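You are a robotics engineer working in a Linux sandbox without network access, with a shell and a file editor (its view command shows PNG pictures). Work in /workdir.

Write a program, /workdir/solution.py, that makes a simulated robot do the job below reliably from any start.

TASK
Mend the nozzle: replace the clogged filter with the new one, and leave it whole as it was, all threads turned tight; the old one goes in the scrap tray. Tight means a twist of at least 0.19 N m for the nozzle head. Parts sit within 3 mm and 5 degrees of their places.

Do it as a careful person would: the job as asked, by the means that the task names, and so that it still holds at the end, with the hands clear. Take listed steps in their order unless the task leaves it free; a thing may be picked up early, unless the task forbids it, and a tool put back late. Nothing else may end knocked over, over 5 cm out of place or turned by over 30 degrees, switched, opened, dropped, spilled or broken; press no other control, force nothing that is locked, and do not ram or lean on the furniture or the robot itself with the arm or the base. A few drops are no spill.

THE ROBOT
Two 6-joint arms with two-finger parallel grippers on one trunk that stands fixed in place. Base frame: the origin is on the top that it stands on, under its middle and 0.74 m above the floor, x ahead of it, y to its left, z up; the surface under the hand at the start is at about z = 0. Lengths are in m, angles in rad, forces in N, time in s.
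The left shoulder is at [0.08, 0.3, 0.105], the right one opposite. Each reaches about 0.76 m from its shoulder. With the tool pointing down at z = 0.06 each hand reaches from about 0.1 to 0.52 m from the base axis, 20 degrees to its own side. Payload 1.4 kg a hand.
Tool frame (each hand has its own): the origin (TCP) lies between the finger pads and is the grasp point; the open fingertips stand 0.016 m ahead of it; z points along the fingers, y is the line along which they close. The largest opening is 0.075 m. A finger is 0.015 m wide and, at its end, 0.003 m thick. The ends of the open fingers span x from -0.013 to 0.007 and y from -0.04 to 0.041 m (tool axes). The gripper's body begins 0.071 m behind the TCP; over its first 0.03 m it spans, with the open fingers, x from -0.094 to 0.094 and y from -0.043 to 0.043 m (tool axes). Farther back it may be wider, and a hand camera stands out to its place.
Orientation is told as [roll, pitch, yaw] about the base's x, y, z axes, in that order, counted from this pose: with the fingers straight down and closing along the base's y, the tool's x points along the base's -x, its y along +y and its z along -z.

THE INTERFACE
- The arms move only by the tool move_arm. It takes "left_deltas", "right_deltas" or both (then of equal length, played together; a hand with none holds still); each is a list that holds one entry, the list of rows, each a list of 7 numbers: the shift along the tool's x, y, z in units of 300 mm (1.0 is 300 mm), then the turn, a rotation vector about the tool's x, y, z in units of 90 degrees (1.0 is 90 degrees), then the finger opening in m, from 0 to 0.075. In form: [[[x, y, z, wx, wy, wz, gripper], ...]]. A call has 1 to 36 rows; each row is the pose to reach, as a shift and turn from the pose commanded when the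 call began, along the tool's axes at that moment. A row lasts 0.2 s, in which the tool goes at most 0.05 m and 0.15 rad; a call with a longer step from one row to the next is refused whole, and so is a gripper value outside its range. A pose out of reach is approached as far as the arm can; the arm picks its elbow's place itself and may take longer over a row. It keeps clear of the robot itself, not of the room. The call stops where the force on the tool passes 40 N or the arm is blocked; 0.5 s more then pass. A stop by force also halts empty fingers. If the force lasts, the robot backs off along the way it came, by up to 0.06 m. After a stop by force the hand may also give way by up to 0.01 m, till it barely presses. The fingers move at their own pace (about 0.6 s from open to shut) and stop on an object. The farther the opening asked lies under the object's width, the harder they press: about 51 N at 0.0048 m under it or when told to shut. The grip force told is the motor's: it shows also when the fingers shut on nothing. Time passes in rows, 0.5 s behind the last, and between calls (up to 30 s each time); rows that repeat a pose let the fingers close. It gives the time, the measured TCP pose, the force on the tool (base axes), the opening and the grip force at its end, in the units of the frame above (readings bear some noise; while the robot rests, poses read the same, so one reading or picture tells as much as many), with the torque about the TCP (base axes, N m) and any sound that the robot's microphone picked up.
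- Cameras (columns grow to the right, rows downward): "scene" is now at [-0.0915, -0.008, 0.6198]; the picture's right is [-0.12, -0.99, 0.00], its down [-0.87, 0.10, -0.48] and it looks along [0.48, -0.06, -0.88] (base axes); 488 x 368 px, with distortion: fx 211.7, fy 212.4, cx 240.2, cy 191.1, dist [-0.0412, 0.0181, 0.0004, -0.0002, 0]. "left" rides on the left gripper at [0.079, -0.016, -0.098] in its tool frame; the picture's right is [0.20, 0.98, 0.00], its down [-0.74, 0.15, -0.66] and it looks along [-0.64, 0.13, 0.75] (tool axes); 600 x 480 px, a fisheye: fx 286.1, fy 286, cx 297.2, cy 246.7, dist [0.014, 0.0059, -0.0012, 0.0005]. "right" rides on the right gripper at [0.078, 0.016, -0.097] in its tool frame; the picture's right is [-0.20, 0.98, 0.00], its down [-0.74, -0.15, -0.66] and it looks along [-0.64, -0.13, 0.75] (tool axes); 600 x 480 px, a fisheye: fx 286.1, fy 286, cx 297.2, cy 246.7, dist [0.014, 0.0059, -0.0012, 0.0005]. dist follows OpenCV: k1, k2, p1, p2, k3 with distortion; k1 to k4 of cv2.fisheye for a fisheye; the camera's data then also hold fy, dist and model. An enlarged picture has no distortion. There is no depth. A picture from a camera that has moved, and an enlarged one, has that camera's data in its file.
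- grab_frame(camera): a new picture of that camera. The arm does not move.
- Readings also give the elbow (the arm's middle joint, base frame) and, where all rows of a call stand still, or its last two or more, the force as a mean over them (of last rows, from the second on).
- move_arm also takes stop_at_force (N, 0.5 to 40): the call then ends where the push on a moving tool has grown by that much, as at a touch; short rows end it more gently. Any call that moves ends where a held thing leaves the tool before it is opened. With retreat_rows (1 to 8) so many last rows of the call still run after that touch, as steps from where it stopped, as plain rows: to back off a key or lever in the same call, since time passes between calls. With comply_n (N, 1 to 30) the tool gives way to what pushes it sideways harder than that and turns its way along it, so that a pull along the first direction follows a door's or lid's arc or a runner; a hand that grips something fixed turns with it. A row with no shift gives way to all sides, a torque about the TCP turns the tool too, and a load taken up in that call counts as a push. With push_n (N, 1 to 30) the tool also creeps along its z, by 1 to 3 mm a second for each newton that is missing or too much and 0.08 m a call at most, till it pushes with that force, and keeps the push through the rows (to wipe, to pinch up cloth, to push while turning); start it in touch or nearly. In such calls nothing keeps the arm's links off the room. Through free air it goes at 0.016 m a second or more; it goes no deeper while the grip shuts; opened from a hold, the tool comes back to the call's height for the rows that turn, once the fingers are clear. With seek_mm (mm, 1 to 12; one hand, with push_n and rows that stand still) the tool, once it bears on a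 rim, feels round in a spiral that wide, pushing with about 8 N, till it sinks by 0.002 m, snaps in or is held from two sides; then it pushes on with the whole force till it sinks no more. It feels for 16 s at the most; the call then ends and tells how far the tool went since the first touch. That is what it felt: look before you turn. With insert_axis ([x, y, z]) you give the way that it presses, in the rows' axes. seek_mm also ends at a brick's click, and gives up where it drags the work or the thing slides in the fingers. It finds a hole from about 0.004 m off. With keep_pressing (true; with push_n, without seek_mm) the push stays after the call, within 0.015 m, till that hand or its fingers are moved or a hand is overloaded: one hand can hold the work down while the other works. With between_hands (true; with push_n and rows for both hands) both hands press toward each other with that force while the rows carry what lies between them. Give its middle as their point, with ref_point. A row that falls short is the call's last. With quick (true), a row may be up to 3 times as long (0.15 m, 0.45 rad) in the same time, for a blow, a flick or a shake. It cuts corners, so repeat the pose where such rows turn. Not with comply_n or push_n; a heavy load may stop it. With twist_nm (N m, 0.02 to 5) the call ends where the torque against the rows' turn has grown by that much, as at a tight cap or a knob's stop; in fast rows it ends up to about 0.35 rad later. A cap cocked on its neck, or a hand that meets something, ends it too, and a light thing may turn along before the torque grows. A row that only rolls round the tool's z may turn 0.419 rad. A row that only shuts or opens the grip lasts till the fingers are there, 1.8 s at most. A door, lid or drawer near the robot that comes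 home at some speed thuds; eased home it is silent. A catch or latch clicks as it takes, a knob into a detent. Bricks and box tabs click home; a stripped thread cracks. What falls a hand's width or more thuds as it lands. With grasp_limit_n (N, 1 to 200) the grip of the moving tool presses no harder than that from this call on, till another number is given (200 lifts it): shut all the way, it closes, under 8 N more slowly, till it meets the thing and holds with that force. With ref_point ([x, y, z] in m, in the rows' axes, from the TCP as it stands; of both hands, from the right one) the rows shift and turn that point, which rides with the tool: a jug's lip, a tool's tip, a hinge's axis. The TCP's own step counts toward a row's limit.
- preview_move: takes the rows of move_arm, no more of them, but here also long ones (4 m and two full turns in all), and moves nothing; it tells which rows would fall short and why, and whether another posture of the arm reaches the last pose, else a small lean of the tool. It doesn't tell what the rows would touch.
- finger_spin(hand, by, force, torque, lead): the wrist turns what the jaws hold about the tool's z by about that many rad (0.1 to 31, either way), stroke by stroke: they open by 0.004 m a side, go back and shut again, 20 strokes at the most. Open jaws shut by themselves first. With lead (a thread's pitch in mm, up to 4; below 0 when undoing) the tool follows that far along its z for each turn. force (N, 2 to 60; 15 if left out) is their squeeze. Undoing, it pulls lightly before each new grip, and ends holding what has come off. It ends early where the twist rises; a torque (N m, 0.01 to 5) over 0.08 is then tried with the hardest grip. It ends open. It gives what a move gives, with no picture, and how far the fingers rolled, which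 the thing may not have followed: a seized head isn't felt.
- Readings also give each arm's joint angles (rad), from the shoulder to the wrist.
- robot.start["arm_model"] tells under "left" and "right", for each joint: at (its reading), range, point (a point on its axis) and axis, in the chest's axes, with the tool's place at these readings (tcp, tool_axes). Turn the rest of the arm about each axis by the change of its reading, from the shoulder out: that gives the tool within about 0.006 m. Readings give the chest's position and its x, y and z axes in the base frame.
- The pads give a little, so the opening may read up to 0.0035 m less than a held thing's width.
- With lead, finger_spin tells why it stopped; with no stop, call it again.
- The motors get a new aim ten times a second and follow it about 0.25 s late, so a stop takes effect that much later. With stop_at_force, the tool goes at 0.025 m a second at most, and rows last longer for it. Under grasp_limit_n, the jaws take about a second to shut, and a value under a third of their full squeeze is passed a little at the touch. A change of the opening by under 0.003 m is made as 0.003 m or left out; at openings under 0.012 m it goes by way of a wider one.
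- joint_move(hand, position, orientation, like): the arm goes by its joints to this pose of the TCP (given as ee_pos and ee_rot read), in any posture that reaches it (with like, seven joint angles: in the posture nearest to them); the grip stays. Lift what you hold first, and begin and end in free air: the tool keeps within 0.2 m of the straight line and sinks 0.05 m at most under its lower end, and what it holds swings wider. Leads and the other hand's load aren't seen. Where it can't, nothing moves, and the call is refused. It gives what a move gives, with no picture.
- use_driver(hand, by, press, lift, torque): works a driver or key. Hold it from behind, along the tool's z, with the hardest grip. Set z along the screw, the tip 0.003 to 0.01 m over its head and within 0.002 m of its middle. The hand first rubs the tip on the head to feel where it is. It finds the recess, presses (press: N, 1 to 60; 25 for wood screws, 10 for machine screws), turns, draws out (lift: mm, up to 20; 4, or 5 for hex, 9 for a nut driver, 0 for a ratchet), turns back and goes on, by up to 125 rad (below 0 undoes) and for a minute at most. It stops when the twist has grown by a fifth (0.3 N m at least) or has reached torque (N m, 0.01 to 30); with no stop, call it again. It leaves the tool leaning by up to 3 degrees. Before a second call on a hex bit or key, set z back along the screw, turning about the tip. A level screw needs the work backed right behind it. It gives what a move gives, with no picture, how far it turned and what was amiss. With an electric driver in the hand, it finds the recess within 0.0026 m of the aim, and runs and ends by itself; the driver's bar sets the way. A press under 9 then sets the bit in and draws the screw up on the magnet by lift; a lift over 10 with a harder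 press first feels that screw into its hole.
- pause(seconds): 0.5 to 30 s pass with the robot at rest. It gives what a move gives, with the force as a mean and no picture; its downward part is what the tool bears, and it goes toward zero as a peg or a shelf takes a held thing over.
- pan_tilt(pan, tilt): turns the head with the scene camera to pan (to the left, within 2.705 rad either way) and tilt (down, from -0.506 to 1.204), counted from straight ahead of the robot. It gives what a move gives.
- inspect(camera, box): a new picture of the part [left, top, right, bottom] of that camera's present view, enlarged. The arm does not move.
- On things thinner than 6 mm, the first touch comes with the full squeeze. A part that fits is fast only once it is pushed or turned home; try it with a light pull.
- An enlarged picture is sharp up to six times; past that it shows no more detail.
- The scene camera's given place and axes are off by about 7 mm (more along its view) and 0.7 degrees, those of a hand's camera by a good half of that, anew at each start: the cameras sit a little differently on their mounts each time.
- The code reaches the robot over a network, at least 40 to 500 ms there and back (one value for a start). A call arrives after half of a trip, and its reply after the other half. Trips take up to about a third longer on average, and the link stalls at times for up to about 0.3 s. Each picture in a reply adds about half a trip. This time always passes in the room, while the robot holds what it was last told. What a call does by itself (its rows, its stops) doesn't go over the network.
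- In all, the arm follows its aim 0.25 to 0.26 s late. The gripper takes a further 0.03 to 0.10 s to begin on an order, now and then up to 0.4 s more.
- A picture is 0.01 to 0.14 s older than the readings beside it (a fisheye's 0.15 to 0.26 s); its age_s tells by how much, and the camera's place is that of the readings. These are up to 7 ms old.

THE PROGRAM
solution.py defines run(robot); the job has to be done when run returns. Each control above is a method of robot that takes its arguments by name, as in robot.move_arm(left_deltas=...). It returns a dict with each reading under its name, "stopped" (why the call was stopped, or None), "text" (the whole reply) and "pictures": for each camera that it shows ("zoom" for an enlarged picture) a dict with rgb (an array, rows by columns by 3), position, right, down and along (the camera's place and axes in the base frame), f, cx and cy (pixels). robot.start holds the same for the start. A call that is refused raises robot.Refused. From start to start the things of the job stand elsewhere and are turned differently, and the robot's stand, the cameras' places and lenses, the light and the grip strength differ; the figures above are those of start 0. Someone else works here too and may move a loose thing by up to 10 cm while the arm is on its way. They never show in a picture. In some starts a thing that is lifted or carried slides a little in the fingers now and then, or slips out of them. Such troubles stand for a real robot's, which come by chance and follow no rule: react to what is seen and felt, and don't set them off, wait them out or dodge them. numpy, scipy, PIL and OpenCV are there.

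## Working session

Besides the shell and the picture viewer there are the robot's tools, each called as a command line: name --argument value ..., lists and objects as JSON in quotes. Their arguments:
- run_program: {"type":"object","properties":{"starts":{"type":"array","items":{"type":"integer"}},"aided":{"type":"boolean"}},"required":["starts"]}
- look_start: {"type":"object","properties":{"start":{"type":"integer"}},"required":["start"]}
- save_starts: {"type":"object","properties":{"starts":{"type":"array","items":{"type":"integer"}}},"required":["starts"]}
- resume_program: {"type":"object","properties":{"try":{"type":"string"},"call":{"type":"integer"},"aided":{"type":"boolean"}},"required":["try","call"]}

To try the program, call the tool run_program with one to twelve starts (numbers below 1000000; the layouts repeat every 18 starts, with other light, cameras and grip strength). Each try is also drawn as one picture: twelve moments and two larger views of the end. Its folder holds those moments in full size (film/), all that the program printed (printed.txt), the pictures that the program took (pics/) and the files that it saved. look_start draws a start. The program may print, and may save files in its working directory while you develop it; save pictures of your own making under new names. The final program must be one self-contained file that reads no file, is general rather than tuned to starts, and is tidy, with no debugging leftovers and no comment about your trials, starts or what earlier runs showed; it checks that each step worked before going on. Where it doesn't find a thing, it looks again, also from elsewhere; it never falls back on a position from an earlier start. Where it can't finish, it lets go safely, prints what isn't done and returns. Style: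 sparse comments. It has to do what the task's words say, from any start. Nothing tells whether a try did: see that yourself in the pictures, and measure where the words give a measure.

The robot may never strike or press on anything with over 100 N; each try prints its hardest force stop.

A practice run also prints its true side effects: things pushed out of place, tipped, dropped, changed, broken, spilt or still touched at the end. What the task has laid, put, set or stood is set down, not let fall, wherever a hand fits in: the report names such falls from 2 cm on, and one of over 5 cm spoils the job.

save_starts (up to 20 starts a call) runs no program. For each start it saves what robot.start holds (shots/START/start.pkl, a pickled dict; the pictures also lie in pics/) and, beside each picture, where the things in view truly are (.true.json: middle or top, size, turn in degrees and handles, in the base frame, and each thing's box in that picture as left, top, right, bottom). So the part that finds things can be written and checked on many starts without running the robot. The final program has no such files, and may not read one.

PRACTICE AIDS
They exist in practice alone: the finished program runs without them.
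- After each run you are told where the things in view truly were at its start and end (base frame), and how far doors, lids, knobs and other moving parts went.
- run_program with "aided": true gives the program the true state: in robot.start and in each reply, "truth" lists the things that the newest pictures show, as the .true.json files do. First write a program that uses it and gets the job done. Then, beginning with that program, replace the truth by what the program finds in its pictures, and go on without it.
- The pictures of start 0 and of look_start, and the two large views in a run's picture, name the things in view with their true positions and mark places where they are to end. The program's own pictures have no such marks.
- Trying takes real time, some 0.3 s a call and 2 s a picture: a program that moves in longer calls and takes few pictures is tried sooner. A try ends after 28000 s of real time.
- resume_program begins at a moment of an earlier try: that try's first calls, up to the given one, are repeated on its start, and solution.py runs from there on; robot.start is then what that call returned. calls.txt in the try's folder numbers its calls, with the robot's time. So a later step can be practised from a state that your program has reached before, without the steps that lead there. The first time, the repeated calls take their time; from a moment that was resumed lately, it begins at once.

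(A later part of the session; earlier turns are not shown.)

```bash
cd /workdir; cat src/d_arm* src/e_bench*
```

```text
class Trouble(Exception):
    """A step went wrong."""


JOINTS = [0, 1, 3, 4, 5, 6]
FRICTION = np.array([.005, .012, .009, .0095, .0105, .009])  # how far each joint trails its command
PAD = np.array([-.001, 0, .008])  # where a held part's axis runs between the pads
WIDE = .075


def grasp_pose(point, yaw, lean=0.):
    """Tool pose with the pads at this point, the fingers leaning toward the heading yaw."""
    return pose(point, yaw * UP) @ pose(turn=(0, np.pi - lean, 0)) @ pose(-PAD)


class Arm:
    """One arm. Poses are true ones: its readings, corrected by what its camera has shown."""

    def __init__(self, robot, side):
        self.robot, self.side, self.reading = robot, side, robot.start
        model, chest = robot.start['arm_model'][side], np.array(robot.start['chest position'])
        axes, points, self.zero, self.limits = (np.array(model[key])[JOINTS] for key in ('axis', 'point', 'at', 'range'))
        self.axes, self.points = axes / norm(axes, axis=1, keepdims=True), points + chest
        self.screws = np.array([np.r_[np.c_[np.cross(np.eye(3), axis), np.cross(point, axis)], np.zeros((1, 4))]
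                                for axis, point in zip(self.axes, self.points)])
        self.home = pose(model['tcp'] + chest, rotvec(np.transpose(model['tool_axes'])))
        self.base = self.points[0] * [1, 1, 0]
        self.offsets, self.sag = np.zeros(6), np.zeros(6)
        self.aim = self.command = self.joints
        self.opening = WIDE
        self.lens = robot.start['pictures'][side]
        self.mount = inv(self.tool) @ camera_pose(self.lens)
        self.calibrated = False
        self.load = self.held = self.gripped = None

    @property
    def joints(self):
        return np.array(self.reading[self.side + '_joint angles'])[JOINTS]

    @property
    def width(self):
        return self.reading[self.side + '_grip_width']

    @property
    def twist(self):
        return self.reading[self.side + '_wrist_torque'][2]

    @property
    def tool(self):
        return self.forward(self.joints)

    @property
    def target(self):
        return self.forward(self.aim)

    def chain(self, q):
        """Tool pose and Jacobian by the arm's own model."""
        angles = (q - self.zero)[:, None, None]
        links = np.eye(4) + np.sin(angles) * self.screws + (1 - np.cos(angles)) * self.screws @ self.screws
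        for i in range(1, 6):
            links[i] = links[i - 1] @ links[i]
        T = links[5] @ self.home
        axes, points = (np.einsum('nij,nj->ni', links[:, :3, :3], vectors) for vectors in (self.axes, self.points))
        return T, np.hstack([np.cross(axes, T[:3, 3] - points - links[:, :3, 3]), axes]).T

    def forward(self, q):
        return self.chain(q + self.offsets)[0]

    def bearing(self, point):
        return heading(point - self.base)

    def solve(self, T, margin=.07):
        """Joint angles that reach a pose with room to spare, or None."""
        bearing, sign = self.bearing(T[:3, 3]), self.axes[0, 2]
        q = np.array([sign * bearing, .3, 1.5, 1., 1.57, -sign * wrap(heading(T[:3, 1]) - np.pi / 2 - bearing)])
        for _ in range(20):
            F, J = self.chain(q + self.offsets)
            miss = gap(F, T)
            if abs(miss).max() < 5e-5:
                free = (q > self.limits[:, 0] + margin).all() and (q < self.limits[:, 1] - margin).all()
                return q if free and q[2] > 7 * margin else None
            step = np.linalg.solve(J.T @ J + 1e-5 * np.eye(6), J.T @ miss)
            q = q + step * min(1, .5 / abs(step).max())
        return None

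    def reach(self, T):
        q = self.solve(T, .02)
        if q is None:
            raise Trouble(f'a pose is out of reach of the {self.side} arm')
        return q

    def lifted(self, T, rise):
        """The pose so much higher, leant outward and drawn in as far as the reach demands."""
        outward = toward(self.bearing(T[:3, 3]))
        for inward in np.arange(0, .3, .03):
            for lean in np.arange(0, .45, .05):
                S = moved(T, rise * UP - inward * outward, lean * np.cross(outward, UP))
                if self.solve(S) is not None:
                    return S
        return moved(T, rise * UP)

    def fan(self, T):
        """An upright pose, spun every way that faces away from this arm."""
        return [spun(T, self.bearing(T[:3, 3]) - heading(T[:3, 0]) + yaw) for yaw in AROUND if abs(yaw) < 1.7]

    def sweep(self, corners):
        """Joint angles, row by row, of a move by the joints."""
        path = []
        for start, goal in zip(corners, corners[1:]):
            count = max(norm(gap(self.forward(start), self.forward(goal))[:3]) / .025, abs(goal - start).max() / .135, 1)
            while True:
                leg = np.linspace(start, goal, int(np.ceil(count)) + 1)
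                poses = [self.chain(q)[0] for q in leg]
                if all(norm(d[:3]) < .04 and norm(d[3:]) < .145 for d in map(gap, poses, poses[1:])):
                    break
                count *= 1.2
            path += list(leg[1:])
        return path

    def send(self, commands, **options):
        """Command these joint angles in turn; True if a stop that was asked for ended it."""
        path = self.sweep([self.command] + commands)
        for i in range(0, len(path), 34):
            part = path[i:i + 34]
            back = inv(self.chain(self.command)[0])
            steps = [back @ self.chain(q)[0] for q in part + part[-1:] * 2]
            rows = [np.r_[D[:3, 3] / .3, rotvec(D[:3, :3]) * 2 / np.pi, self.opening].tolist() for D in steps]
            self.reading = self.robot.move_arm(**{self.side + '_deltas': [rows]}, **options)
            self.command, stopped = part[-1], self.reading['stopped']
            short = any('out of reach' in name for name in self.reading)
            if stopped or short:
                self.aim, self.command, self.sag = self.joints, self.joints, np.zeros(6)
            if self.load and self.width < self.gripped - .003:
                part, self.load = self.load, None
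                raise Trouble(f'the {part.name} slipped from the fingers')
            if short or stopped and 'twist_nm' not in options:
                raise Trouble(f'the {self.side} arm did not get there: {stopped or "out of reach"}')
            if stopped:
                return True
        return False

    def follow(self, corners, **options):
        """Move through these joint angles, leading each joint by its friction."""
        ways = np.diff([self.joints] + corners, axis=0)
        ways[0] *= abs(ways[0]) > .0015
        self.aim = corners[-1]
        return self.send(list(corners + self.sag + FRICTION * np.clip(ways / 3e-4, -1, 1)), **options)

    def straight(self, T, step=.012):
        start, goal = self.target, self.reach(T)
        way = gap(start, T)
        count = int(max(norm(way[:3]) / step, norm(way[3:]) / .1)) + 1
        corners = [self.solve(moved(start, *np.split(way * i / count, 2)), 0) for i in range(1, count)]
        self.follow([q for q in corners if q is not None] + [goal])

    def settle(self, T, within=.001):
        """Go to a pose through free air, and learn the joints' sag till the readings agree; False if held up."""
        if abs(gap(self.target, T)).max() > 2e-4:
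            self.straight(T)
        known = self.sag
        for _ in range(7):
            miss = gap(self.tool, T)
            if norm(miss[:2]) < within and abs(miss[2]) < 1.5 * within and norm(miss[3:]) < 12 * within:
                return True
            short = self.aim - self.joints
            self.sag = self.sag + np.sign(short) * np.maximum(abs(short) - .002, abs(short) / 2)
            self.follow([self.aim])
            if norm(gap(self.forward(self.aim + known), self.forward(self.aim + self.sag))[:3]) > .025:
                break
        free = norm(gap(self.tool, T)[:3]) < .004
        self.sag = self.sag if free else known
        return free

    def lower(self, T, lag=.005):
        """Go down to a pose and on till the load bears; tells how far above the pose that was."""
        for height in np.arange(self.tool[2, 3] - T[2, 3], -.018, -.004)[1:]:
            self.straight(moved(T, height * UP))
            if self.tool[2, 3] - self.target[2, 3] > lag:
                break
        return self.tool[2, 3] - T[2, 3]

    def shut(self, force):
        self.opening = 0.
        self.send([self.command], grasp_limit_n=force)
        self.gripped = self.width

    def open(self, opening):
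        """Let up any push, then set the fingers."""
        if not self.opening:
            self.load = None
            self.follow([self.joints])
        if self.opening != min(opening, WIDE):
            self.opening = min(opening, WIDE)
            self.send([self.command])

    def bulk(self, opening=None):
        """Points on the hand in the tool frame: at this opening, or as it is with its load."""
        finger = FINGER_POINTS + (0, (opening or self.width) / 2, 0)
        load = [apply(self.held, self.load.points)] if self.load and not opening else []
        return np.vstack([finger, finger * (1, -1, 1), WRIST_POINTS] + load)

    def solids(self):
        """Rough solids round the upper arm, the forearm and the hand."""
        cube = box(*[(-.05, .05)] * 3)
        joints = self.points[1], self.reading[self.side + '_elbow'], apply(self.tool, (-.045, 0, -.22))
        return [np.vstack([cube + a, cube + b]) for a, b in zip(joints, joints[1:])] + [apply(self.tool, self.bulk())]

    def look(self, point, radius):
        """An enlarged picture from the hand's camera of the ball round this point."""
        tool, lens = self.tool, self.lens
        local = apply(inv(tool @ self.mount), point)
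        middle = lens['f'] * np.arctan2(norm(local[:2]), local[2]) * local[:2] / norm(local[:2])
        half = np.clip(lens['f'] * radius / norm(local), 50, 200)
        middle = np.clip(middle + [lens['cx'], lens['cy']], half, np.array(lens['rgb'].shape[1::-1]) - half)
        reply = self.robot.inspect(camera=self.side, box=np.r_[middle - half, middle + half].astype(int).tolist())
        hidden = [apply(tool, finger) for finger in jaws(self.width + .0005, FINGER)]
        if self.load:
            hidden += self.load.solids(tool @ self.held)
        return View(reply['pictures']['zoom'], tool @ self.mount, hidden)


class Thing:
    """Something of the job. Its place is the pose of its foot, or None while that is not known."""

    def __init__(self, name, model, radius, height, attitudes):
        self.name, self.model, self.radius, self.height, self.attitudes = name, model, radius, height, attitudes
        self.points = shell(solids_of(model), .004)
        self.sway = (.03, .03, .2)
        self.proofs = (.36, .5)  # how much of its outline has to show where it is expected, and in doubt
        self.place = self.last = None
        self.misses = 0

    def middle(self, T=None):
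        return apply(self.place if T is None else T, self.height / 2 * UP)

    def solids(self, T=None):
        return [apply(self.place if T is None else T, corners) for corners in solids_of(self.model)]


class Part(Thing):
    """A round part, held at one of its waists (height, radius), and lying at one of its slants.

    It is lined up at the height gate over its seat, and rests so much play higher till it is screwed in."""

    def __init__(self, name, model, height, waists, leans, seat, gate, play=0., slants=(np.pi / 2,)):
        super().__init__(name, model, waists[0][1], height, [pose()])
        self.waists, self.leans, self.seat, self.gate, self.play = waists, leans, seat, gate, play
        self.sway, self.proofs = (.06, .06, 1e-4), (.5, .62)
        for slant in slants:
            T = pose(turn=(0, slant, 0)) @ pose(-height / 2 * UP)
            self.attitudes += [pose(-self.lowest(T) * UP, yaw * UP) @ T for yaw in np.radians(np.arange(0, 360, 12))]
        self.lying = self.attitudes[1]

    def lowest(self, T):
        return apply(T, self.points)[:, 2].min()

    def breadth(self, held):
        """How wide it is between the pads, given its pose in the tool frame."""
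        if abs(held[1, 2]) > .7:
            return self.height
        return 2 * min(self.waists, key=lambda waist: abs(waist[0] - apply(inv(held), PAD)[2]))[1]


def room(obstacles, points):
    return min(obstacles.query(points, distance_upper_bound=.03)[0].min(), .03)


class Bench:
    """What is known of the things, and how the hands move among them and look at them."""

    def __init__(self, robot):
        self.robot = robot
        self.arms = self.left, self.right = Arm(robot, 'left'), Arm(robot, 'right')
        self.band = Part('heater band', band_model, .0443, [(.026, .0245)], (.3, .15, .45, .6), seat=.062, gate=.116)
        self.head = Part('nozzle head', head_model, .0654, [(.02, .02), (.009, .02), (.056, .009)], (0, .15, .3, .45, .6),
                         seat=.074, gate=.097, play=.006, slants=(np.pi / 2, 2.))
        self.filters = self.old, self.new = [
            Part(name, filter_model, .05, [(.042, .01), (.025, .01)], (.15, .3, .45, .6, 0), seat=.054, gate=.088)
            for name in ('clogged filter', 'new filter')]
        self.band.proofs, self.head.proofs = (.5, .82), (.58, .62)
        yaws = [pose(turn=yaw * UP) for yaw in np.radians(np.arange(-90, 90, 10))]
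        self.fixture = Thing('nozzle', nozzle_model(3), .08, .14, yaws)
        self.tray = Thing('scrap tray', tray_model, .078, .03, yaws[:9])
        self.fixture.points = shell(solids_of(nozzle_model(0)), .004)
        self.tray.points = self.tray.points[abs(self.tray.points[:, :2]).max(1) > .051]
        self.band.points = shell(solids_of(terminal_model), .004)
        self.parts = [self.old, self.new, self.head, self.band]
        self.things = [self.fixture, self.tray] + self.parts
        self.stack = [self.old, self.head, self.band]
        self.clutter = np.zeros((0, 3))

    @property
    def nozzle(self):
        return self.fixture.place

    def set_nozzle(self, T):
        for part in self.stack:
            part.place = T @ (pose(part.seat * UP) if self.nozzle is None else inv(self.nozzle) @ part.place)
        self.fixture.place = T

    def top(self, apart=None):
        return max([MOUTH] + [part.seat + part.height for part in self.stack if part is not apart])

    def over_nozzle(self, point):
        return norm((point - self.nozzle[:3, 3])[:2]) < .03

    def over_tray(self, point):
        return self.tray.place is not None and abs(apply(inv(self.tray.place), point)[:2]).max() < .05

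    def forget(self, thing):
        self.stack = [part for part in self.stack if part is not thing]
        if thing.place is not None:
            thing.place, thing.last = None, thing.place

    def note(self, thing, T):
        """Take down a thing's place; a part that sits true in the nozzle is counted to its stack."""
        self.forget(thing)
        thing.place, local = T, inv(self.nozzle) @ T
        offset = apply(local, thing.height * UP) - thing.height * UP
        if thing in self.parts and norm(offset[:2]) < .003 and tilt(local) < .1 and -.004 < offset[2] - thing.seat < .003 + thing.play:
            thing.place = self.nozzle @ pose(offset[2] * UP, heading(local[:3, 0]) * UP)
            self.stack = sorted(self.stack + [thing], key=self.parts.index)

    def standing(self):
        return [thing for thing in self.things if thing.place is not None]

    def obstacles(self, arm, apart=None):
        other = self.right if arm is self.left else self.left
        things = [apply(thing.place, thing.points) for thing in self.standing() if thing is not apart]
        body = [MAST_POINTS, SHOULDER_POINTS + arm.base, SHOULDER_POINTS + other.base, apply(other.tool, other.bulk())]
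        return KDTree(np.vstack([self.clutter] + body + things))

    def travel(self, arm, goal):
        """Go to a pose by the lowest way that keeps clear of everything."""
        ends, end = (arm.target, goal), arm.reach(goal)
        points, obstacles = arm.bulk(), self.obstacles(arm)
        lows = [apply(T, points)[:, 2].min() for T in ends]
        spares = [room(obstacles, apply(T, points)) - .005 for T in ends]

        def clear(q):
            T = arm.forward(q)
            wanted = min(spare + max(norm(gap(T, E)[:3]) - .08, 0) / 2 for spare, E in zip(spares, ends))
            return room(obstacles, apply(T, points)) > min(wanted, .02) and apply(T, points)[:, 2].min() > min(lows) - .012

        near = norm(gap(*ends)[:2]) < .03
        for level in (0, .085, .11, .14, .17, .2)[0 if near else 1:]:
            vias = [arm.solve(arm.lifted(T, level - low)) for T, low in zip(ends, lows) if low < level]
            corners = [q for q in vias if q is not None for _ in range(2)] + [end]
            if all(map(clear, arm.sweep([arm.aim] + corners))):
                arm.follow(corners)
                return
        raise Trouble(f'there is no free way for the {arm.side} arm')

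    def rest(self, arm):
        """Draw the hand back to its own side, out of the head camera's view of the work."""
        bearing = .8 * np.sign(arm.base[1])
        goal = grasp_pose(arm.base + .2 * toward(bearing) + .16 * UP, bearing, .1)
        if norm(gap(arm.target, goal)[:3]) > .02:
            self.travel(arm, goal)

    def bring_in(self, arm):
        """Make way for this arm, and get it ready for work."""
        self.rest(self.right if arm is self.left else self.left)
        if not arm.calibrated:
            self.calibrate_mount(arm)
            if arm is self.right and self.nozzle is not None:
                self.calibrate_joints(arm, .001)

    def overlook(self, arm, point, turn=0.):
        """Take the hand's camera high over a point, turned so far from the arm's own direction."""
        self.travel(arm, arm.lifted(grasp_pose((*point[:2], .17), arm.bearing(point) + turn), .01))
        if not arm.load:
            arm.open(WIDE)

    def calibrate_mount(self, arm):
        """Find how the camera sits on the hand, by the fingertips."""
        shifts = np.vstack([grid(.011, .0015) + z * UP for z in np.arange(-.0105, .011, .0015)])
        for opening in (.04, .03, .052):
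            arm.open(opening)
            view = arm.look(apply(arm.tool, PAD), .05)
            view.camera, view.masks = arm.mount, []
            model = fingertip_model(arm.width)
            T = pose(shifts[view.match(model, pose(), shifts, view.slopes(2.5)).argmax()])
            T, quality = view.fit(model, T, .006, .002, 6)
            if quality > .5:
                arm.mount, arm.calibrated = inv(T) @ arm.mount, True
                arm.open(WIDE)
                return
        raise Trouble(f'the {arm.side} camera does not show its fingertips')

    def calibrate_joints(self, arm, leeway):
        """Find the joints' errors by views of the nozzle, whose place may be off by the leeway; False if it is not there."""
        start, sights = levelled(self.nozzle), []
        for turn in (0, 1.4, -1.4, .7, -.7):
            if len(sights) < 3:
                self.overlook(arm, start[:3, 3], turn)
                seen = self.nozzle_from(arm, .035, .02, .06)
                if seen is not None:
                    sights.append((arm.joints, inv(arm.tool) @ seen @ pose(.05 * UP)))
        if len(sights) < 2:
            return False

        def misses(x):
            nozzle = moved(start, (*x[9:11], .05), x[11] * UP)
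            seen = [gap(nozzle, arm.chain(q + x[:6])[0] @ pose(turn=x[6:9]) @ T) for q, T in sights]
            return np.r_[np.ravel(seen / np.repeat([.0007, .007], 3)), x / np.repeat([.03, .006, leeway, 2.5 * leeway], [6, 3, 2, 1])]

        x = least_squares(misses, np.zeros(12), loss='soft_l1', x_scale=.01, jac='3-point').x
        arm.offsets, arm.mount = x[:6], pose(turn=x[6:9]) @ arm.mount
        self.set_nozzle(moved(start, (*x[9:11], 0), x[11] * UP))
        return True

    def nozzle_from(self, arm, span, shift, turn):
        view = arm.look(self.nozzle[:3, 3] + .05 * UP, .105)
        T, quality = view.locate(nozzle_model(len(self.stack)), [levelled(self.nozzle)], span, shift, turn)[0]
        return T if quality > .45 else None

    def see_nozzle(self, arm):
        T = self.nozzle_from(arm, .01, .005, .012)
        if T is not None:
            self.set_nozzle(T)

    def bore_empty(self, view):
        """Whether the far side of the bore shows as a dark wall under a bright rim."""
        away = heading(self.nozzle[:3, 3] - view.camera[:3, 3])
        arc = np.array([toward(away + angle) for angle in np.linspace(-.9, .9, 15)])
        wall, rim = (view.shades(apply(self.nozzle, MOUTH * UP) + radius * arc) for radius in (.0075, .012))
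        return np.quantile(rim / (wall + 1), .2) > 1.35

    def plausible(self, view, obstacles, part, T):
        """Whether a part could rest so; a filter must have its own shade, and not be the other one."""
        if part in self.filters:
            other = self.old if part is self.new else self.new
            if other.place is not None and norm(other.middle() - part.middle(T)) < .017:
                return False
            shade = view.image[::3, ::3].mean(2)
            body = shade[view.cover(part.solids(T))[::3, ::3]] / np.median(shade)
            if not len(body) or (np.quantile(body, .25) > .6 if part is self.old else np.quantile(body, .25) < .4):
                return False
        return part.lowest(T) > -.009 and (part.lowest(T) < .011 or room(obstacles, apply(T, part.points)) < .008)

    def see(self, arm, thing, guesses, span, doubt=False):
        """Look for a thing round these guesses, and note its place if it shows; in doubt, more proof is needed."""
        small = thing in self.parts
        at_nozzle = small and self.over_nozzle(thing.middle(guesses[0]))
        if at_nozzle:
            before = self.nozzle
            self.see_nozzle(arm)
            guesses = [self.nozzle @ inv(before) @ T for T in guesses]
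        middle = np.mean([thing.middle(T) for T in guesses], axis=0)
        view, obstacles = arm.look(middle, np.hypot(thing.radius, thing.height / 2) + .012 + span), self.obstacles(arm, thing)
        if at_nozzle and thing in self.filters and self.bore_empty(view):
            return False

        def plausible(T):
            return not (doubt and small) or self.plausible(view, obstacles, thing, T)

        T, proof = view.search(thing, guesses, span, plausible)
        if at_nozzle:
            view.masks += [apply(self.nozzle, BORE)] * (thing in self.filters)
            seat = self.nozzle @ pose((thing.seat + thing.play / 2) * UP, heading((inv(self.nozzle) @ T)[:3, 0]) * UP)
            seat = view.fit(thing.model, seat, (.0003, .0003, .004), (.005, .005, 1e-4), 13)[0]
            seated = view.proof(thing.model, seat) * plausible(seat)
            T, proof = (seat, seated) if seated > proof - .07 else (T, proof)
        elif small and tilt(T) > .3:
            ray, height = thing.middle(T) - view.camera[:3, 3], thing.lowest(T) - .004 * self.over_tray(thing.middle(T))
            T = moved(T, -height * ray / ray[2]) if abs(height) < -.009 * ray[2] / norm(ray) else T
        if proof > thing.proofs[doubt and not (at_nozzle and thing is self.band)]:
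            self.note(thing, T)
            return True
        return False

    def confirm(self, arm, thing, span):
        if not self.see(arm, thing, [thing.place], span):
            self.forget(thing)
            raise Trouble(f'the {thing.name} is not where it was')

    def see_load(self, arm):
        """Note how the load sits in the fingers now, if it shows; it may have slid and swung between the pads."""
        part, tool, held = arm.load, arm.tool, arm.held

        def model(eye):
            return [(apply(held, corners), colour) for corners, colour in part.model(apply(inv(held), eye))]

        view = arm.look(part.middle(tool @ held), .055)
        view.masks = []
        freedom = (.004, .002, .004), (.03, .08, .03)
        T, quality = view.fit(model, tool, *freedom, 9)
        if quality < .78:
            guesses = [tool @ swung(PAD, (0, angle, 0)) for angle in np.arange(-6, 7) * .12]
            slid = view.locate(model, guesses, .02, *freedom, axes=tool[:3, [0, 2, 1]])[0]
            T, quality = slid if slid[1] > quality + .03 else (T, quality)
        if quality > .5:
            arm.held = inv(tool) @ T @ held
        return quality > .5

    def see_terminal(self, arm):
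        """Note which way the band's terminal points, by a look from the side; True if it shows."""
        band = self.band
        for turn in (-1.7, 1.7, -.6, .6):
            self.overlook(arm, band.middle(), turn)
            self.confirm(arm, band, .015)
            view = arm.look(band.middle(), .045)
            T = view.fit(band_model, band.place, .002, (.02, .02, 1e-4), 9)[0]
            guesses = [spun(T, angle) for angle in np.arange(-52, 53) * .06]
            T, quality = view.locate(terminal_model, guesses, 0, 1e-4, (1e-3, 1e-3, .1), blur=3.)[0]
            if quality > .4:
                band.place = spun(band.place, heading((inv(band.place) @ T)[:3, 0]))
                return True
        return False
```

```bash
cd /workdir; cat src/f_finder* src/g_handler*
```

```text
CELL = .001
LOW = .019  # height taken for clutter
TABLE = np.array([.62, .7, 0]) - CELL * np.mgrid[:660, :1400, :1][:, :, :, 0].transpose(1, 2, 0)


def grown(mask, cells):
    return cv2.dilate(mask.astype(np.uint8), np.ones((2 * cells + 1,) * 2)) > 0


def distinct(thing, ranked):
    """The three best of these (worth, place) that lie apart."""
    found = []
    for _, T in sorted(ranked, key=lambda item: -item[0]):
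        if all(norm(thing.middle(T) - thing.middle(S)) > .03 for S in found):
            found.append(T)
    return found[:3]


class Plan(View):
    """Pictures from one spot, laid out on the table as if they were taken straight down."""

    def __init__(self, views, bare):
        total, weight = 0, 1e-6
        for view in views:
            uv = view.pixels(TABLE).astype(np.float32)
            part = np.clip(np.minimum(uv, view.size - 1 - uv).min(2, keepdims=True), 0, 40)
            total, weight = total + part * cv2.remap(view.rgb, uv, None, cv2.INTER_CUBIC), weight + part
        eye = views[0].camera[:3, 3]
        cy, cx = (TABLE[0, 0] - eye)[:2] / CELL
        super().__init__(dict(rgb=total / weight, f=eye[2] / CELL, cx=cx, cy=cy, position=eye,
                              right=(0, -1, 0), down=(-1, 0, 0), along=(0, 0, -1)), masks=views[0].masks)
        self.spots = TABLE
        self.shown = (weight[..., 0] > .5) & ~grown(self.cover(self.masks), 10)
        colour = cv2.GaussianBlur(self.image, (0, 0), 1.2) + 1
        self.colour = colour / np.median(colour[bare & self.shown], axis=0)
        self.taken = self.shown & (norm(self.colour / self.colour.mean(2, keepdims=True) - 1, axis=2) > .06)
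        self.red = self.colour[..., 0] > 2.2 * self.colour[..., 1]
        shade, free = self.colour.mean(2), self.shown & ~grown(self.taken, 3)
        total, weight = (cv2.GaussianBlur((values * free).astype(np.float32), (0, 0), 10) for values in (shade, 1))
        self.marked = free & (abs(shade * weight - total) > .1 * total)
        self.focus = self.shown

    def shift(self, drift):
        self.camera, self.spots = moved(self.camera, drift), self.spots + drift

    def slopes(self, blur):
        return [slope * self.focus[..., None] for slope in super().slopes(blur)]


class Finder(Bench):
    """Finds the things, and free places, on the table."""

    def __init__(self, robot):
        super().__init__(robot)
        self.bare = (abs(TABLE[..., :2] - (.2, 0)) < (.14, .24)).all(2)
        self.drift = np.zeros(3)
        self.first = self.plan = None

    def survey(self):
        """The table as the head camera shows it, with the arms drawn back."""
        for arm in self.arms:
            self.rest(arm)
        if self.first is None:
            self.robot.pan_tilt(pan=0., tilt=1.05)
        whole, views = View(self.robot.grab_frame(camera='scene')['pictures']['scene']), []
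        for xs in ((-.03, .17), (.14, .37), (.34, .62)):
            for y in (-.56, -.28, 0, .28, .56):
                uv = np.clip(whole.pixels(box(xs, (y - .15, y + .15), (0,))), 0, whole.size)
                reply = self.robot.inspect(camera='scene', box=np.r_[uv.min(0), uv.max(0)].astype(int).tolist())
                views.append(View(reply['pictures']['zoom'], masks=self.left.solids() + self.right.solids()))
        self.plan = Plan(views, self.bare)
        self.plan.shift(self.drift)
        self.first = self.first or self.plan
        self.bare = ~self.plan.taken
        self.chart()
        return self.plan

    def plans(self):
        """Views of the table: from the head, then from the hands, which see behind things, then from the head again."""
        yield self.plan
        for arm, bearings in ((self.left, (-.7, -.15, -1.25, .4, 1.)), (self.right, (.9, .2, -.5))):
            for bearing in bearings:
                with suppress(Trouble):
                    self.bring_in(arm)
                    self.overlook(arm, arm.base + .34 * toward(bearing))
                    yield Plan([arm.look(apply(arm.tool, (0, 0, .1)), 1.)], self.bare)
        yield self.survey()

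    def unexplained(self, plan):
        """What the plan shows besides the known things: by its tint, the large patches of that, and by its shading."""
        unknown = ~grown(plan.cover([solid for thing in self.standing() for solid in thing.solids()]), 8)
        taken = plan.taken & unknown
        return taken, grown(~grown(~grown(taken, 5), 40), 45) & taken, plan.marked & unknown

    def chart(self):
        """Take what is unexplained for low clutter, and what is large and far off for a board that leans back."""
        taken, large, _ = self.unexplained(self.plan)
        spots = self.plan.spots[::4, ::4]
        tops = self.plan.pixels(spots + LOW * UP).astype(np.float32)
        low = taken[::4, ::4] & (cv2.remap(self.plan.taken.astype(np.uint8), tops, None, cv2.INTER_NEAREST) > 0)
        board = large[::4, ::4] & (spots[..., 0] > .3)
        top = LOW + 1.5 * 4 * CELL * np.cumsum(board[::-1], axis=0)[::-1] * board
        self.clutter = (spots + top[..., None] * UP)[low | board]

    def novelties(self, plan, part):
        """Where a lost part may be: on what was not there at first, or where it was last."""
        taken, large, marked = self.unexplained(plan)
        changed = norm(self.plan.colour - self.first.colour, axis=2) > .2
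        same = ~changed & ~grown(self.plan.cover(part.solids(part.last)), 10)
        if plan is self.plan:
            column = plan.cover([apply(self.nozzle, hull([(.033, .04), (.033, .14)]))])
            strange = (taken | marked) & ~same | changed & plan.cover(self.fixture.solids()) & ~column
        else:
            strange = (taken & ~large | marked) & ~grown(same & self.unexplained(self.plan)[0], 12)
        strange |= plan.cover([apply(self.tray.place, box((-.047, .047), (-.047, .047), (.03,)))]) & ~plan.red
        others = [solid for other in self.parts if other.place is not None for solid in other.solids()]
        return strange & ~grown(plan.cover(others), 8)

    def candidates(self, plan, thing):
        """Likely places of a thing, best first: by its outline round what is strange, then the largest strange patches."""
        strange, large, marked = self.unexplained(plan)
        small = thing in self.parts
        lost = small and thing.last is not None
        if small:
            strange = self.novelties(plan, thing) if lost else (strange | marked) & ~large
        for base in (self.left.base, self.right.base):
            strange &= lost | (norm(plan.spots - base, axis=2) > .11)
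        strange = grown(~grown(~(strange & plan.shown), 1), 1)
        plan.focus = plan.shown & (grown(strange, 5) | ~plan.taken)
        eye, spots = plan.camera[:3, 3], plan.spots[30::60, 30::60][grown(strange, 50)[30::60, 30::60]]

        def over(spot, T):
            return moved(T, spot + (eye - spot) * (1, 1, 0) * thing.middle(T)[2] / eye[2])

        ranked = []
        for attitudes in (thing.attitudes[:1], thing.attitudes[1:]) if small else (thing.attitudes,):
            guesses = [over(spot, T) for spot in spots for T in attitudes]
            effort = (2., 40) if small else (4., 6)
            for T, quality in plan.locate(thing.model, guesses, .032, .004, np.minimum(thing.sway, .03), *effort) if guesses else ():
                body = plan.cover(thing.solids(T))
                within, beside = share(strange, body), share(strange, grown(body, 8) & ~grown(body, 2))
                worth = quality + min(within, .3) - 2 * beside - .5 * norm(thing.middle(T) - (.28, .05, 0))
                if quality > .35 + .1 * small and within > .08 and worth > .25 + .2 * small:
                    ranked.append((worth, T))
        found = distinct(thing, ranked)
        if lost:
            _, _, sizes, centres = cv2.connectedComponentsWithStats(grown(strange, 3).astype(np.uint8))
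            found += distinct(thing, [(area, over(plan.spots[int(v), int(u)], thing.lying))
                                      for area, (u, v) in zip(sizes[:, 4], centres) if 400 < area < 9000])
        return found

    def find_at_nozzle(self, part, turn):
        """Look for a part that has fallen on the nozzle, square or cocked."""
        if part in self.filters and self.stack:
            return False
        self.bring_in(self.left)
        self.overlook(self.left, self.nozzle[:3, 3], turn)
        turns = [turn for turn in grid(1., .25) if norm(turn) < 1.05]
        heights = np.arange(part.seat + part.height / 2, self.top() + part.height / 2, .014)
        guesses = [self.nozzle @ pose(z * UP, turn) @ pose(-part.height / 2 * UP) for z in heights for turn in turns]
        return self.see(self.left, part, guesses, .025, doubt=True)

    def take_bearings(self, T):
        """Check a likely place of the nozzle with the left hand's camera, and bring both cameras to agree on it."""
        self.set_nozzle(T)
        self.chart()
        self.bring_in(self.left)
        if not self.calibrate_joints(self.left, .012):
            self.fixture.place = None
            return False
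        self.drift = self.nozzle[:3, 3] - T[:3, 3]
        self.plan.shift(self.drift)
        return True

    def look_closer(self, thing, T):
        """Check a likely place with a hand's camera."""
        if thing is self.fixture:
            return self.take_bearings(levelled(T))
        middle = thing.middle(T)
        arm = self.left if norm(middle - self.left.base) < .56 or middle[1] > 0 else self.right
        self.bring_in(arm)
        if thing is self.tray:
            guesses = [spun(levelled(T), turn) for turn in (0, -.15, .15)]
        else:
            guesses = [moved(S, (*(middle - thing.middle(S))[:2], rise)) for S in thing.attitudes for rise in (.001, .013)]
        for turn in (0, 1.3 * np.sign(wrap(arm.bearing(self.nozzle[:3, 3]) - arm.bearing(middle)))):
            self.overlook(arm, middle, turn)
            if self.see(arm, thing, guesses, .03, doubt=True):
                return True
        return False

    def looks(self, thing):
        """The close looks to take for a thing, each as a method and its arguments, the likeliest first."""
        lost = thing in self.parts and thing.last is not None
        if self.plan is None or thing.last is not None or thing.misses:
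            self.survey()
        if lost and share(self.plan.red, self.plan.cover(self.tray.solids())) < .6:
            self.find(self.tray)
        for plan in self.plans():
            tried = []
            for T in self.candidates(plan, thing):
                if all(norm(thing.middle(T) - thing.middle(S)) > .02 for S in tried):
                    tried.append(T)
                    yield self.look_closer, thing, T
            if lost and plan is self.plan:
                yield from ((self.find_at_nozzle, thing, turn) for turn in (0, -1.4, 1.4))

    def find(self, thing):
        self.forget(thing)
        for look, *arguments in self.looks(thing):
            with suppress(Trouble):
                if look(*arguments):
                    thing.misses = 0
                    self.chart()
                    return
        thing.misses += 1
        raise Trouble(f'the {thing.name} is nowhere to be seen')

    def free_spots(self, part, arm, user):
        """Spots on the table where an arm can set a part down in reach of its next user, the best first."""
        spots = self.plan.spots[::10, ::10][~grown(~self.plan.shown, 20)[::10, ::10]]
        others = [apply(thing.place, thing.points) for thing in self.standing() if thing is not part]
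        free = KDTree(np.vstack([self.clutter] + others)[:, :2]).query(spots[:, :2])[0] - part.radius
        cost = norm(spots - self.nozzle[:3, 3] - (-.05, .1, 0), axis=1) + 6 * np.maximum(.06 - free, 0) + 9 * (free < .015)
        for base in (arm.base, user.base):
            cost += 4 * np.maximum(abs(norm(spots - base, axis=1) - .3) - .06, 0)
        best = []
        for _ in range(6):
            best.append(spots[cost.argmin()])
            cost[norm(spots - best[-1], axis=1) < .05] = np.inf
        return best


STEEP_LEANS = (.7, .79, .87, .97, 1.22, 1.57, 1.9, 2.2)
NUDGES = .0012 * np.array([(0, 0, 0), (0, 0, 0), (1, 0, 0), (-1, 0, 0), (0, 1, 0), (0, -1, 0)])


class Handler(Finder):
    """Takes parts up and puts them down. A hold is a part's pose in the tool frame."""

    def grasps(self, part, place):
        """Groups of places, as the part's symmetry allows them, each with a hold; the most natural group first."""
        leans, first = part.leans + STEEP_LEANS, part.waists[0][0] * UP
        if tilt(place) < .9:
            spins, yaws = ([0.], AROUND[abs(np.sin(AROUND)) < .6]) if part is self.band else (AROUND, [0.])
            return [[(spun(place, spin), inv(grasp_pose(first, yaw, lean))) for spin in spins for yaw in yaws] for lean in leans]
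        ends = [place] + [place @ swung(part.height / 2 * UP, (np.pi, 0, 0))] * (part is not self.head)
        sides = [grasp_pose((min(part.radius - .015, 0), 0, z), 0, lean) for z, _ in part.waists
                 for lean in leans if lean > (.5 if z == first[2] else 1.2)]
        by_ends = grasp_pose((-abs(part.radius - .015), 0, part.height / 2), 0, np.pi / 2) @ swung(PAD, np.pi / 2 * UP)
        return [[(spun(T, heading(-T[2]) + roll), inv(grasp @ swung(PAD, turn * UP))) for T in ends for turn in (0, np.pi) for roll in rolls]
                for rolls in ((0,), (-.2, .2), (-.45, .45)) for grasp in sides + [by_ends] * (part is not self.head)]

    def places(self, part, arm, user, upright):
        """Groups of poses on free spots for an arm to set a part down in; if lying, such that its next user can stand it up."""
        spots, hand = self.free_spots(part, arm, user), arm.bulk(WIDE)
        if upright:
            return [arm.fan(pose(spot)) for spot in spots]

        def handy(T):
            holds = [option for group in self.grasps(part, T)[:len(STEEP_LEANS)] for option in group
                     if apply(inv(option[1]), hand)[:, 2].min() > .002]
            return self.easiest(user, part, [holds])

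        return [list(filter(handy, [pose(spot, yaw * UP) @ part.lying for yaw in AROUND[::2]])) for spot in spots]

    def rise(self, part, place):
        """How far a part has to go straight up from a place to be free."""
        return max(self.top(part) + .006 - place[2, 3], .02) if self.over_nozzle(part.middle(place)) else .02

    def easiest(self, arm, part, groups, serves=lambda held: True):
        """The easiest place and hold of the first group in which the hand has room, and its opening there; or None."""
        obstacles = self.obstacles(arm, part)

        def effort(place, held):
            T = place @ inv(held)
            hand = apply(T, points)
            if hand[:, 2].min() < part.lowest(place) + .002:
                return np.inf
            q = arm.solve(T)
            if q is None or arm.solve(moved(T, self.rise(part, place) * UP)) is None:
                return np.inf
            spare = room(obstacles, hand)
            return abs(q[5]) + 60 * (.03 - spare) + 3 * abs(T[2, 1]) if spare > least else np.inf

        for margin, least in ((.028, .005), (.012, .005), (.009, .0025)):
            for group in filter(None, groups):
                opening = min(part.breadth(group[0][1]) + margin, WIDE)
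                points = arm.bulk(opening)
                efforts = [effort(*option) for option in group]
                place, held = group[np.argmin(efforts)]
                if min(efforts) < np.inf and serves(held):
                    return place, held, opening
        return None

    def landing(self, arm, part, held, goals):
        return self.easiest(arm, part, [[(place, held) for place in group] for group in goals])

    def hover(self, arm, part, T):
        """The tool's pose raised till its fingers are clear of a part."""
        top = max(apply(part.place, part.points)[:, 2].max(), self.top() * self.over_nozzle(part.middle()))
        return arm.lifted(T, top + .035 - T[2, 3])

    def approach(self, arm, part, goals=None):
        """Bring the open fingers round a part, so that it can go to one of the goals; False if this arm cannot."""
        if arm is self.right and self.over_nozzle(part.middle()):
            return False
        blind = False
        for _ in range(6):
            choice = self.easiest(arm, part, self.grasps(part, part.place), lambda held: not goals or self.landing(arm, part, held, goals))
            if not choice:
                return False
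            expected, held, opening = choice
            part.place, lying = expected, bool(tilt(expected) > .9)
            self.bring_in(arm)
            self.travel(arm, self.hover(arm, part, expected @ inv(held)))
            arm.open(opening)
            if not (blind or self.see(arm, part, [expected], .03, doubt=lying)):
                self.overlook(arm, part.middle())
                self.confirm(arm, part, .03)
                blind = lying
                continue
            change = gap(expected, part.place)
            if norm(change[:3]) < .012 and norm(change[3:]) < .12:
                arm.settle(self.hover(arm, part, part.place @ inv(held)), .003)
                arm.straight(moved(part.place @ inv(held), .005 * UP))
                if norm(gap(arm.tool, arm.target)[:3]) > .013 or not (self.see(arm, part, [part.place], .01, doubt=lying) or lying):
                    break
                if arm.settle(part.place @ inv(held), .0012):
                    return True
        self.forget(part)
        raise Trouble(f'the hand does not get round the {part.name}')

    def grip(self, arm, part, force=35):
        arm.shut(force)
        if not -.004 < arm.width - part.breadth(inv(arm.tool) @ part.place) < (.008 if part is self.band else .002):
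            self.forget(part)
            raise Trouble(f'the fingers missed the {part.name}')

    def pull(self, arm, part):
        """Pull lightly on what is gripped, and lift it free if it comes."""
        start, tool = arm.target, arm.tool
        arm.straight(moved(start, (.02 if part is self.head else .028) * UP))
        if arm.tool[2, 3] - tool[2, 3] < .01:
            arm.straight(start)
            return False
        arm.load, arm.held = part, inv(tool) @ part.place
        self.forget(part)
        self.lift(arm)
        return True

    def lift(self, arm):
        place = arm.tool @ arm.held
        arm.straight(arm.lifted(arm.tool, self.rise(arm.load, place) + .008))
        self.see_load(arm)

    def carry(self, arm, goals):
        """Bring the load over the easiest goal; gives that goal and the opening for letting go there."""
        part = arm.load
        self.bring_in(arm)
        for _ in range(4):
            choice = self.landing(arm, part, arm.held, goals)
            if not choice:
                break
            place, held, opening = choice
            self.travel(arm, arm.lifted(place @ inv(held), self.rise(part, place) + .02))
            self.see_load(arm)
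            if norm(gap(held, arm.held)[3:]) < .1:
                return place, opening
        raise Trouble(f'the {part.name} cannot be brought to its place as it is held')

    def release(self, arm, part, opening):
        if arm.load:
            self.note(part, arm.tool @ arm.held)
        arm.open(opening)
        arm.straight(self.hover(arm, part, arm.tool))
        self.confirm(arm, part, .012)

    def set_down(self, arm, goals):
        place, opening = self.carry(arm, goals)
        T = place @ inv(arm.held)
        arm.settle(moved(T, .016 * UP), .003)
        if arm.lower(T) > .005:
            arm.lower(T, .013)
        self.release(arm, arm.load, opening)

    def line_up(self, arm, local, within):
        """Bring the load to a pose in the nozzle's frame, by sight of both."""
        for _ in range(4):
            free = arm.settle(self.nozzle @ local @ inv(arm.held), .7 * within)
            self.see_nozzle(arm)
            self.see_load(arm)
            miss = gap(arm.tool @ arm.held, self.nozzle @ local)
            if not free or norm(miss[:2]) < within and abs(miss[2]) < .003 and norm(miss[3:5]) < .03:
                return

    def insert(self, arm, goals):
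        """Lower the load into or over what is in the nozzle, till it bears on its seat."""
        part = arm.load
        place, opening = self.carry(arm, goals)
        seat = inv(self.nozzle) @ place
        for nudge in NUDGES:
            for height, within in ((self.top() + .005, .0025), (part.gate, .0009)):
                self.line_up(arm, moved(seat, (height - seat[2, 3]) * UP + nudge), within)
            if arm.lower(self.nozzle @ moved(seat, nudge) @ inv(arm.held), .007) < .003:
                self.release(arm, part, opening)
                return
            self.lift(arm)
        raise Trouble(f'the {part.name} does not go home')

    def withdraw(self):
        """Set down what a hand still holds, and raise the hands."""
        for arm in self.arms:
            if arm.load:
                self.lift(arm)
                part, place = arm.load, arm.tool @ arm.held
                below = moved(place, -part.lowest(place) * UP)
                goals = [group for upright in (True, False) for group in self.places(part, arm, arm, upright)]
                self.set_down(arm, goals + [[below]] * (not self.over_nozzle(part.middle(below))))
            arm.open(arm.opening or arm.width + .02)
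            if arm.tool[2, 3] < .15:
                arm.straight(arm.lifted(arm.tool, .17 - arm.tool[2, 3]))
```

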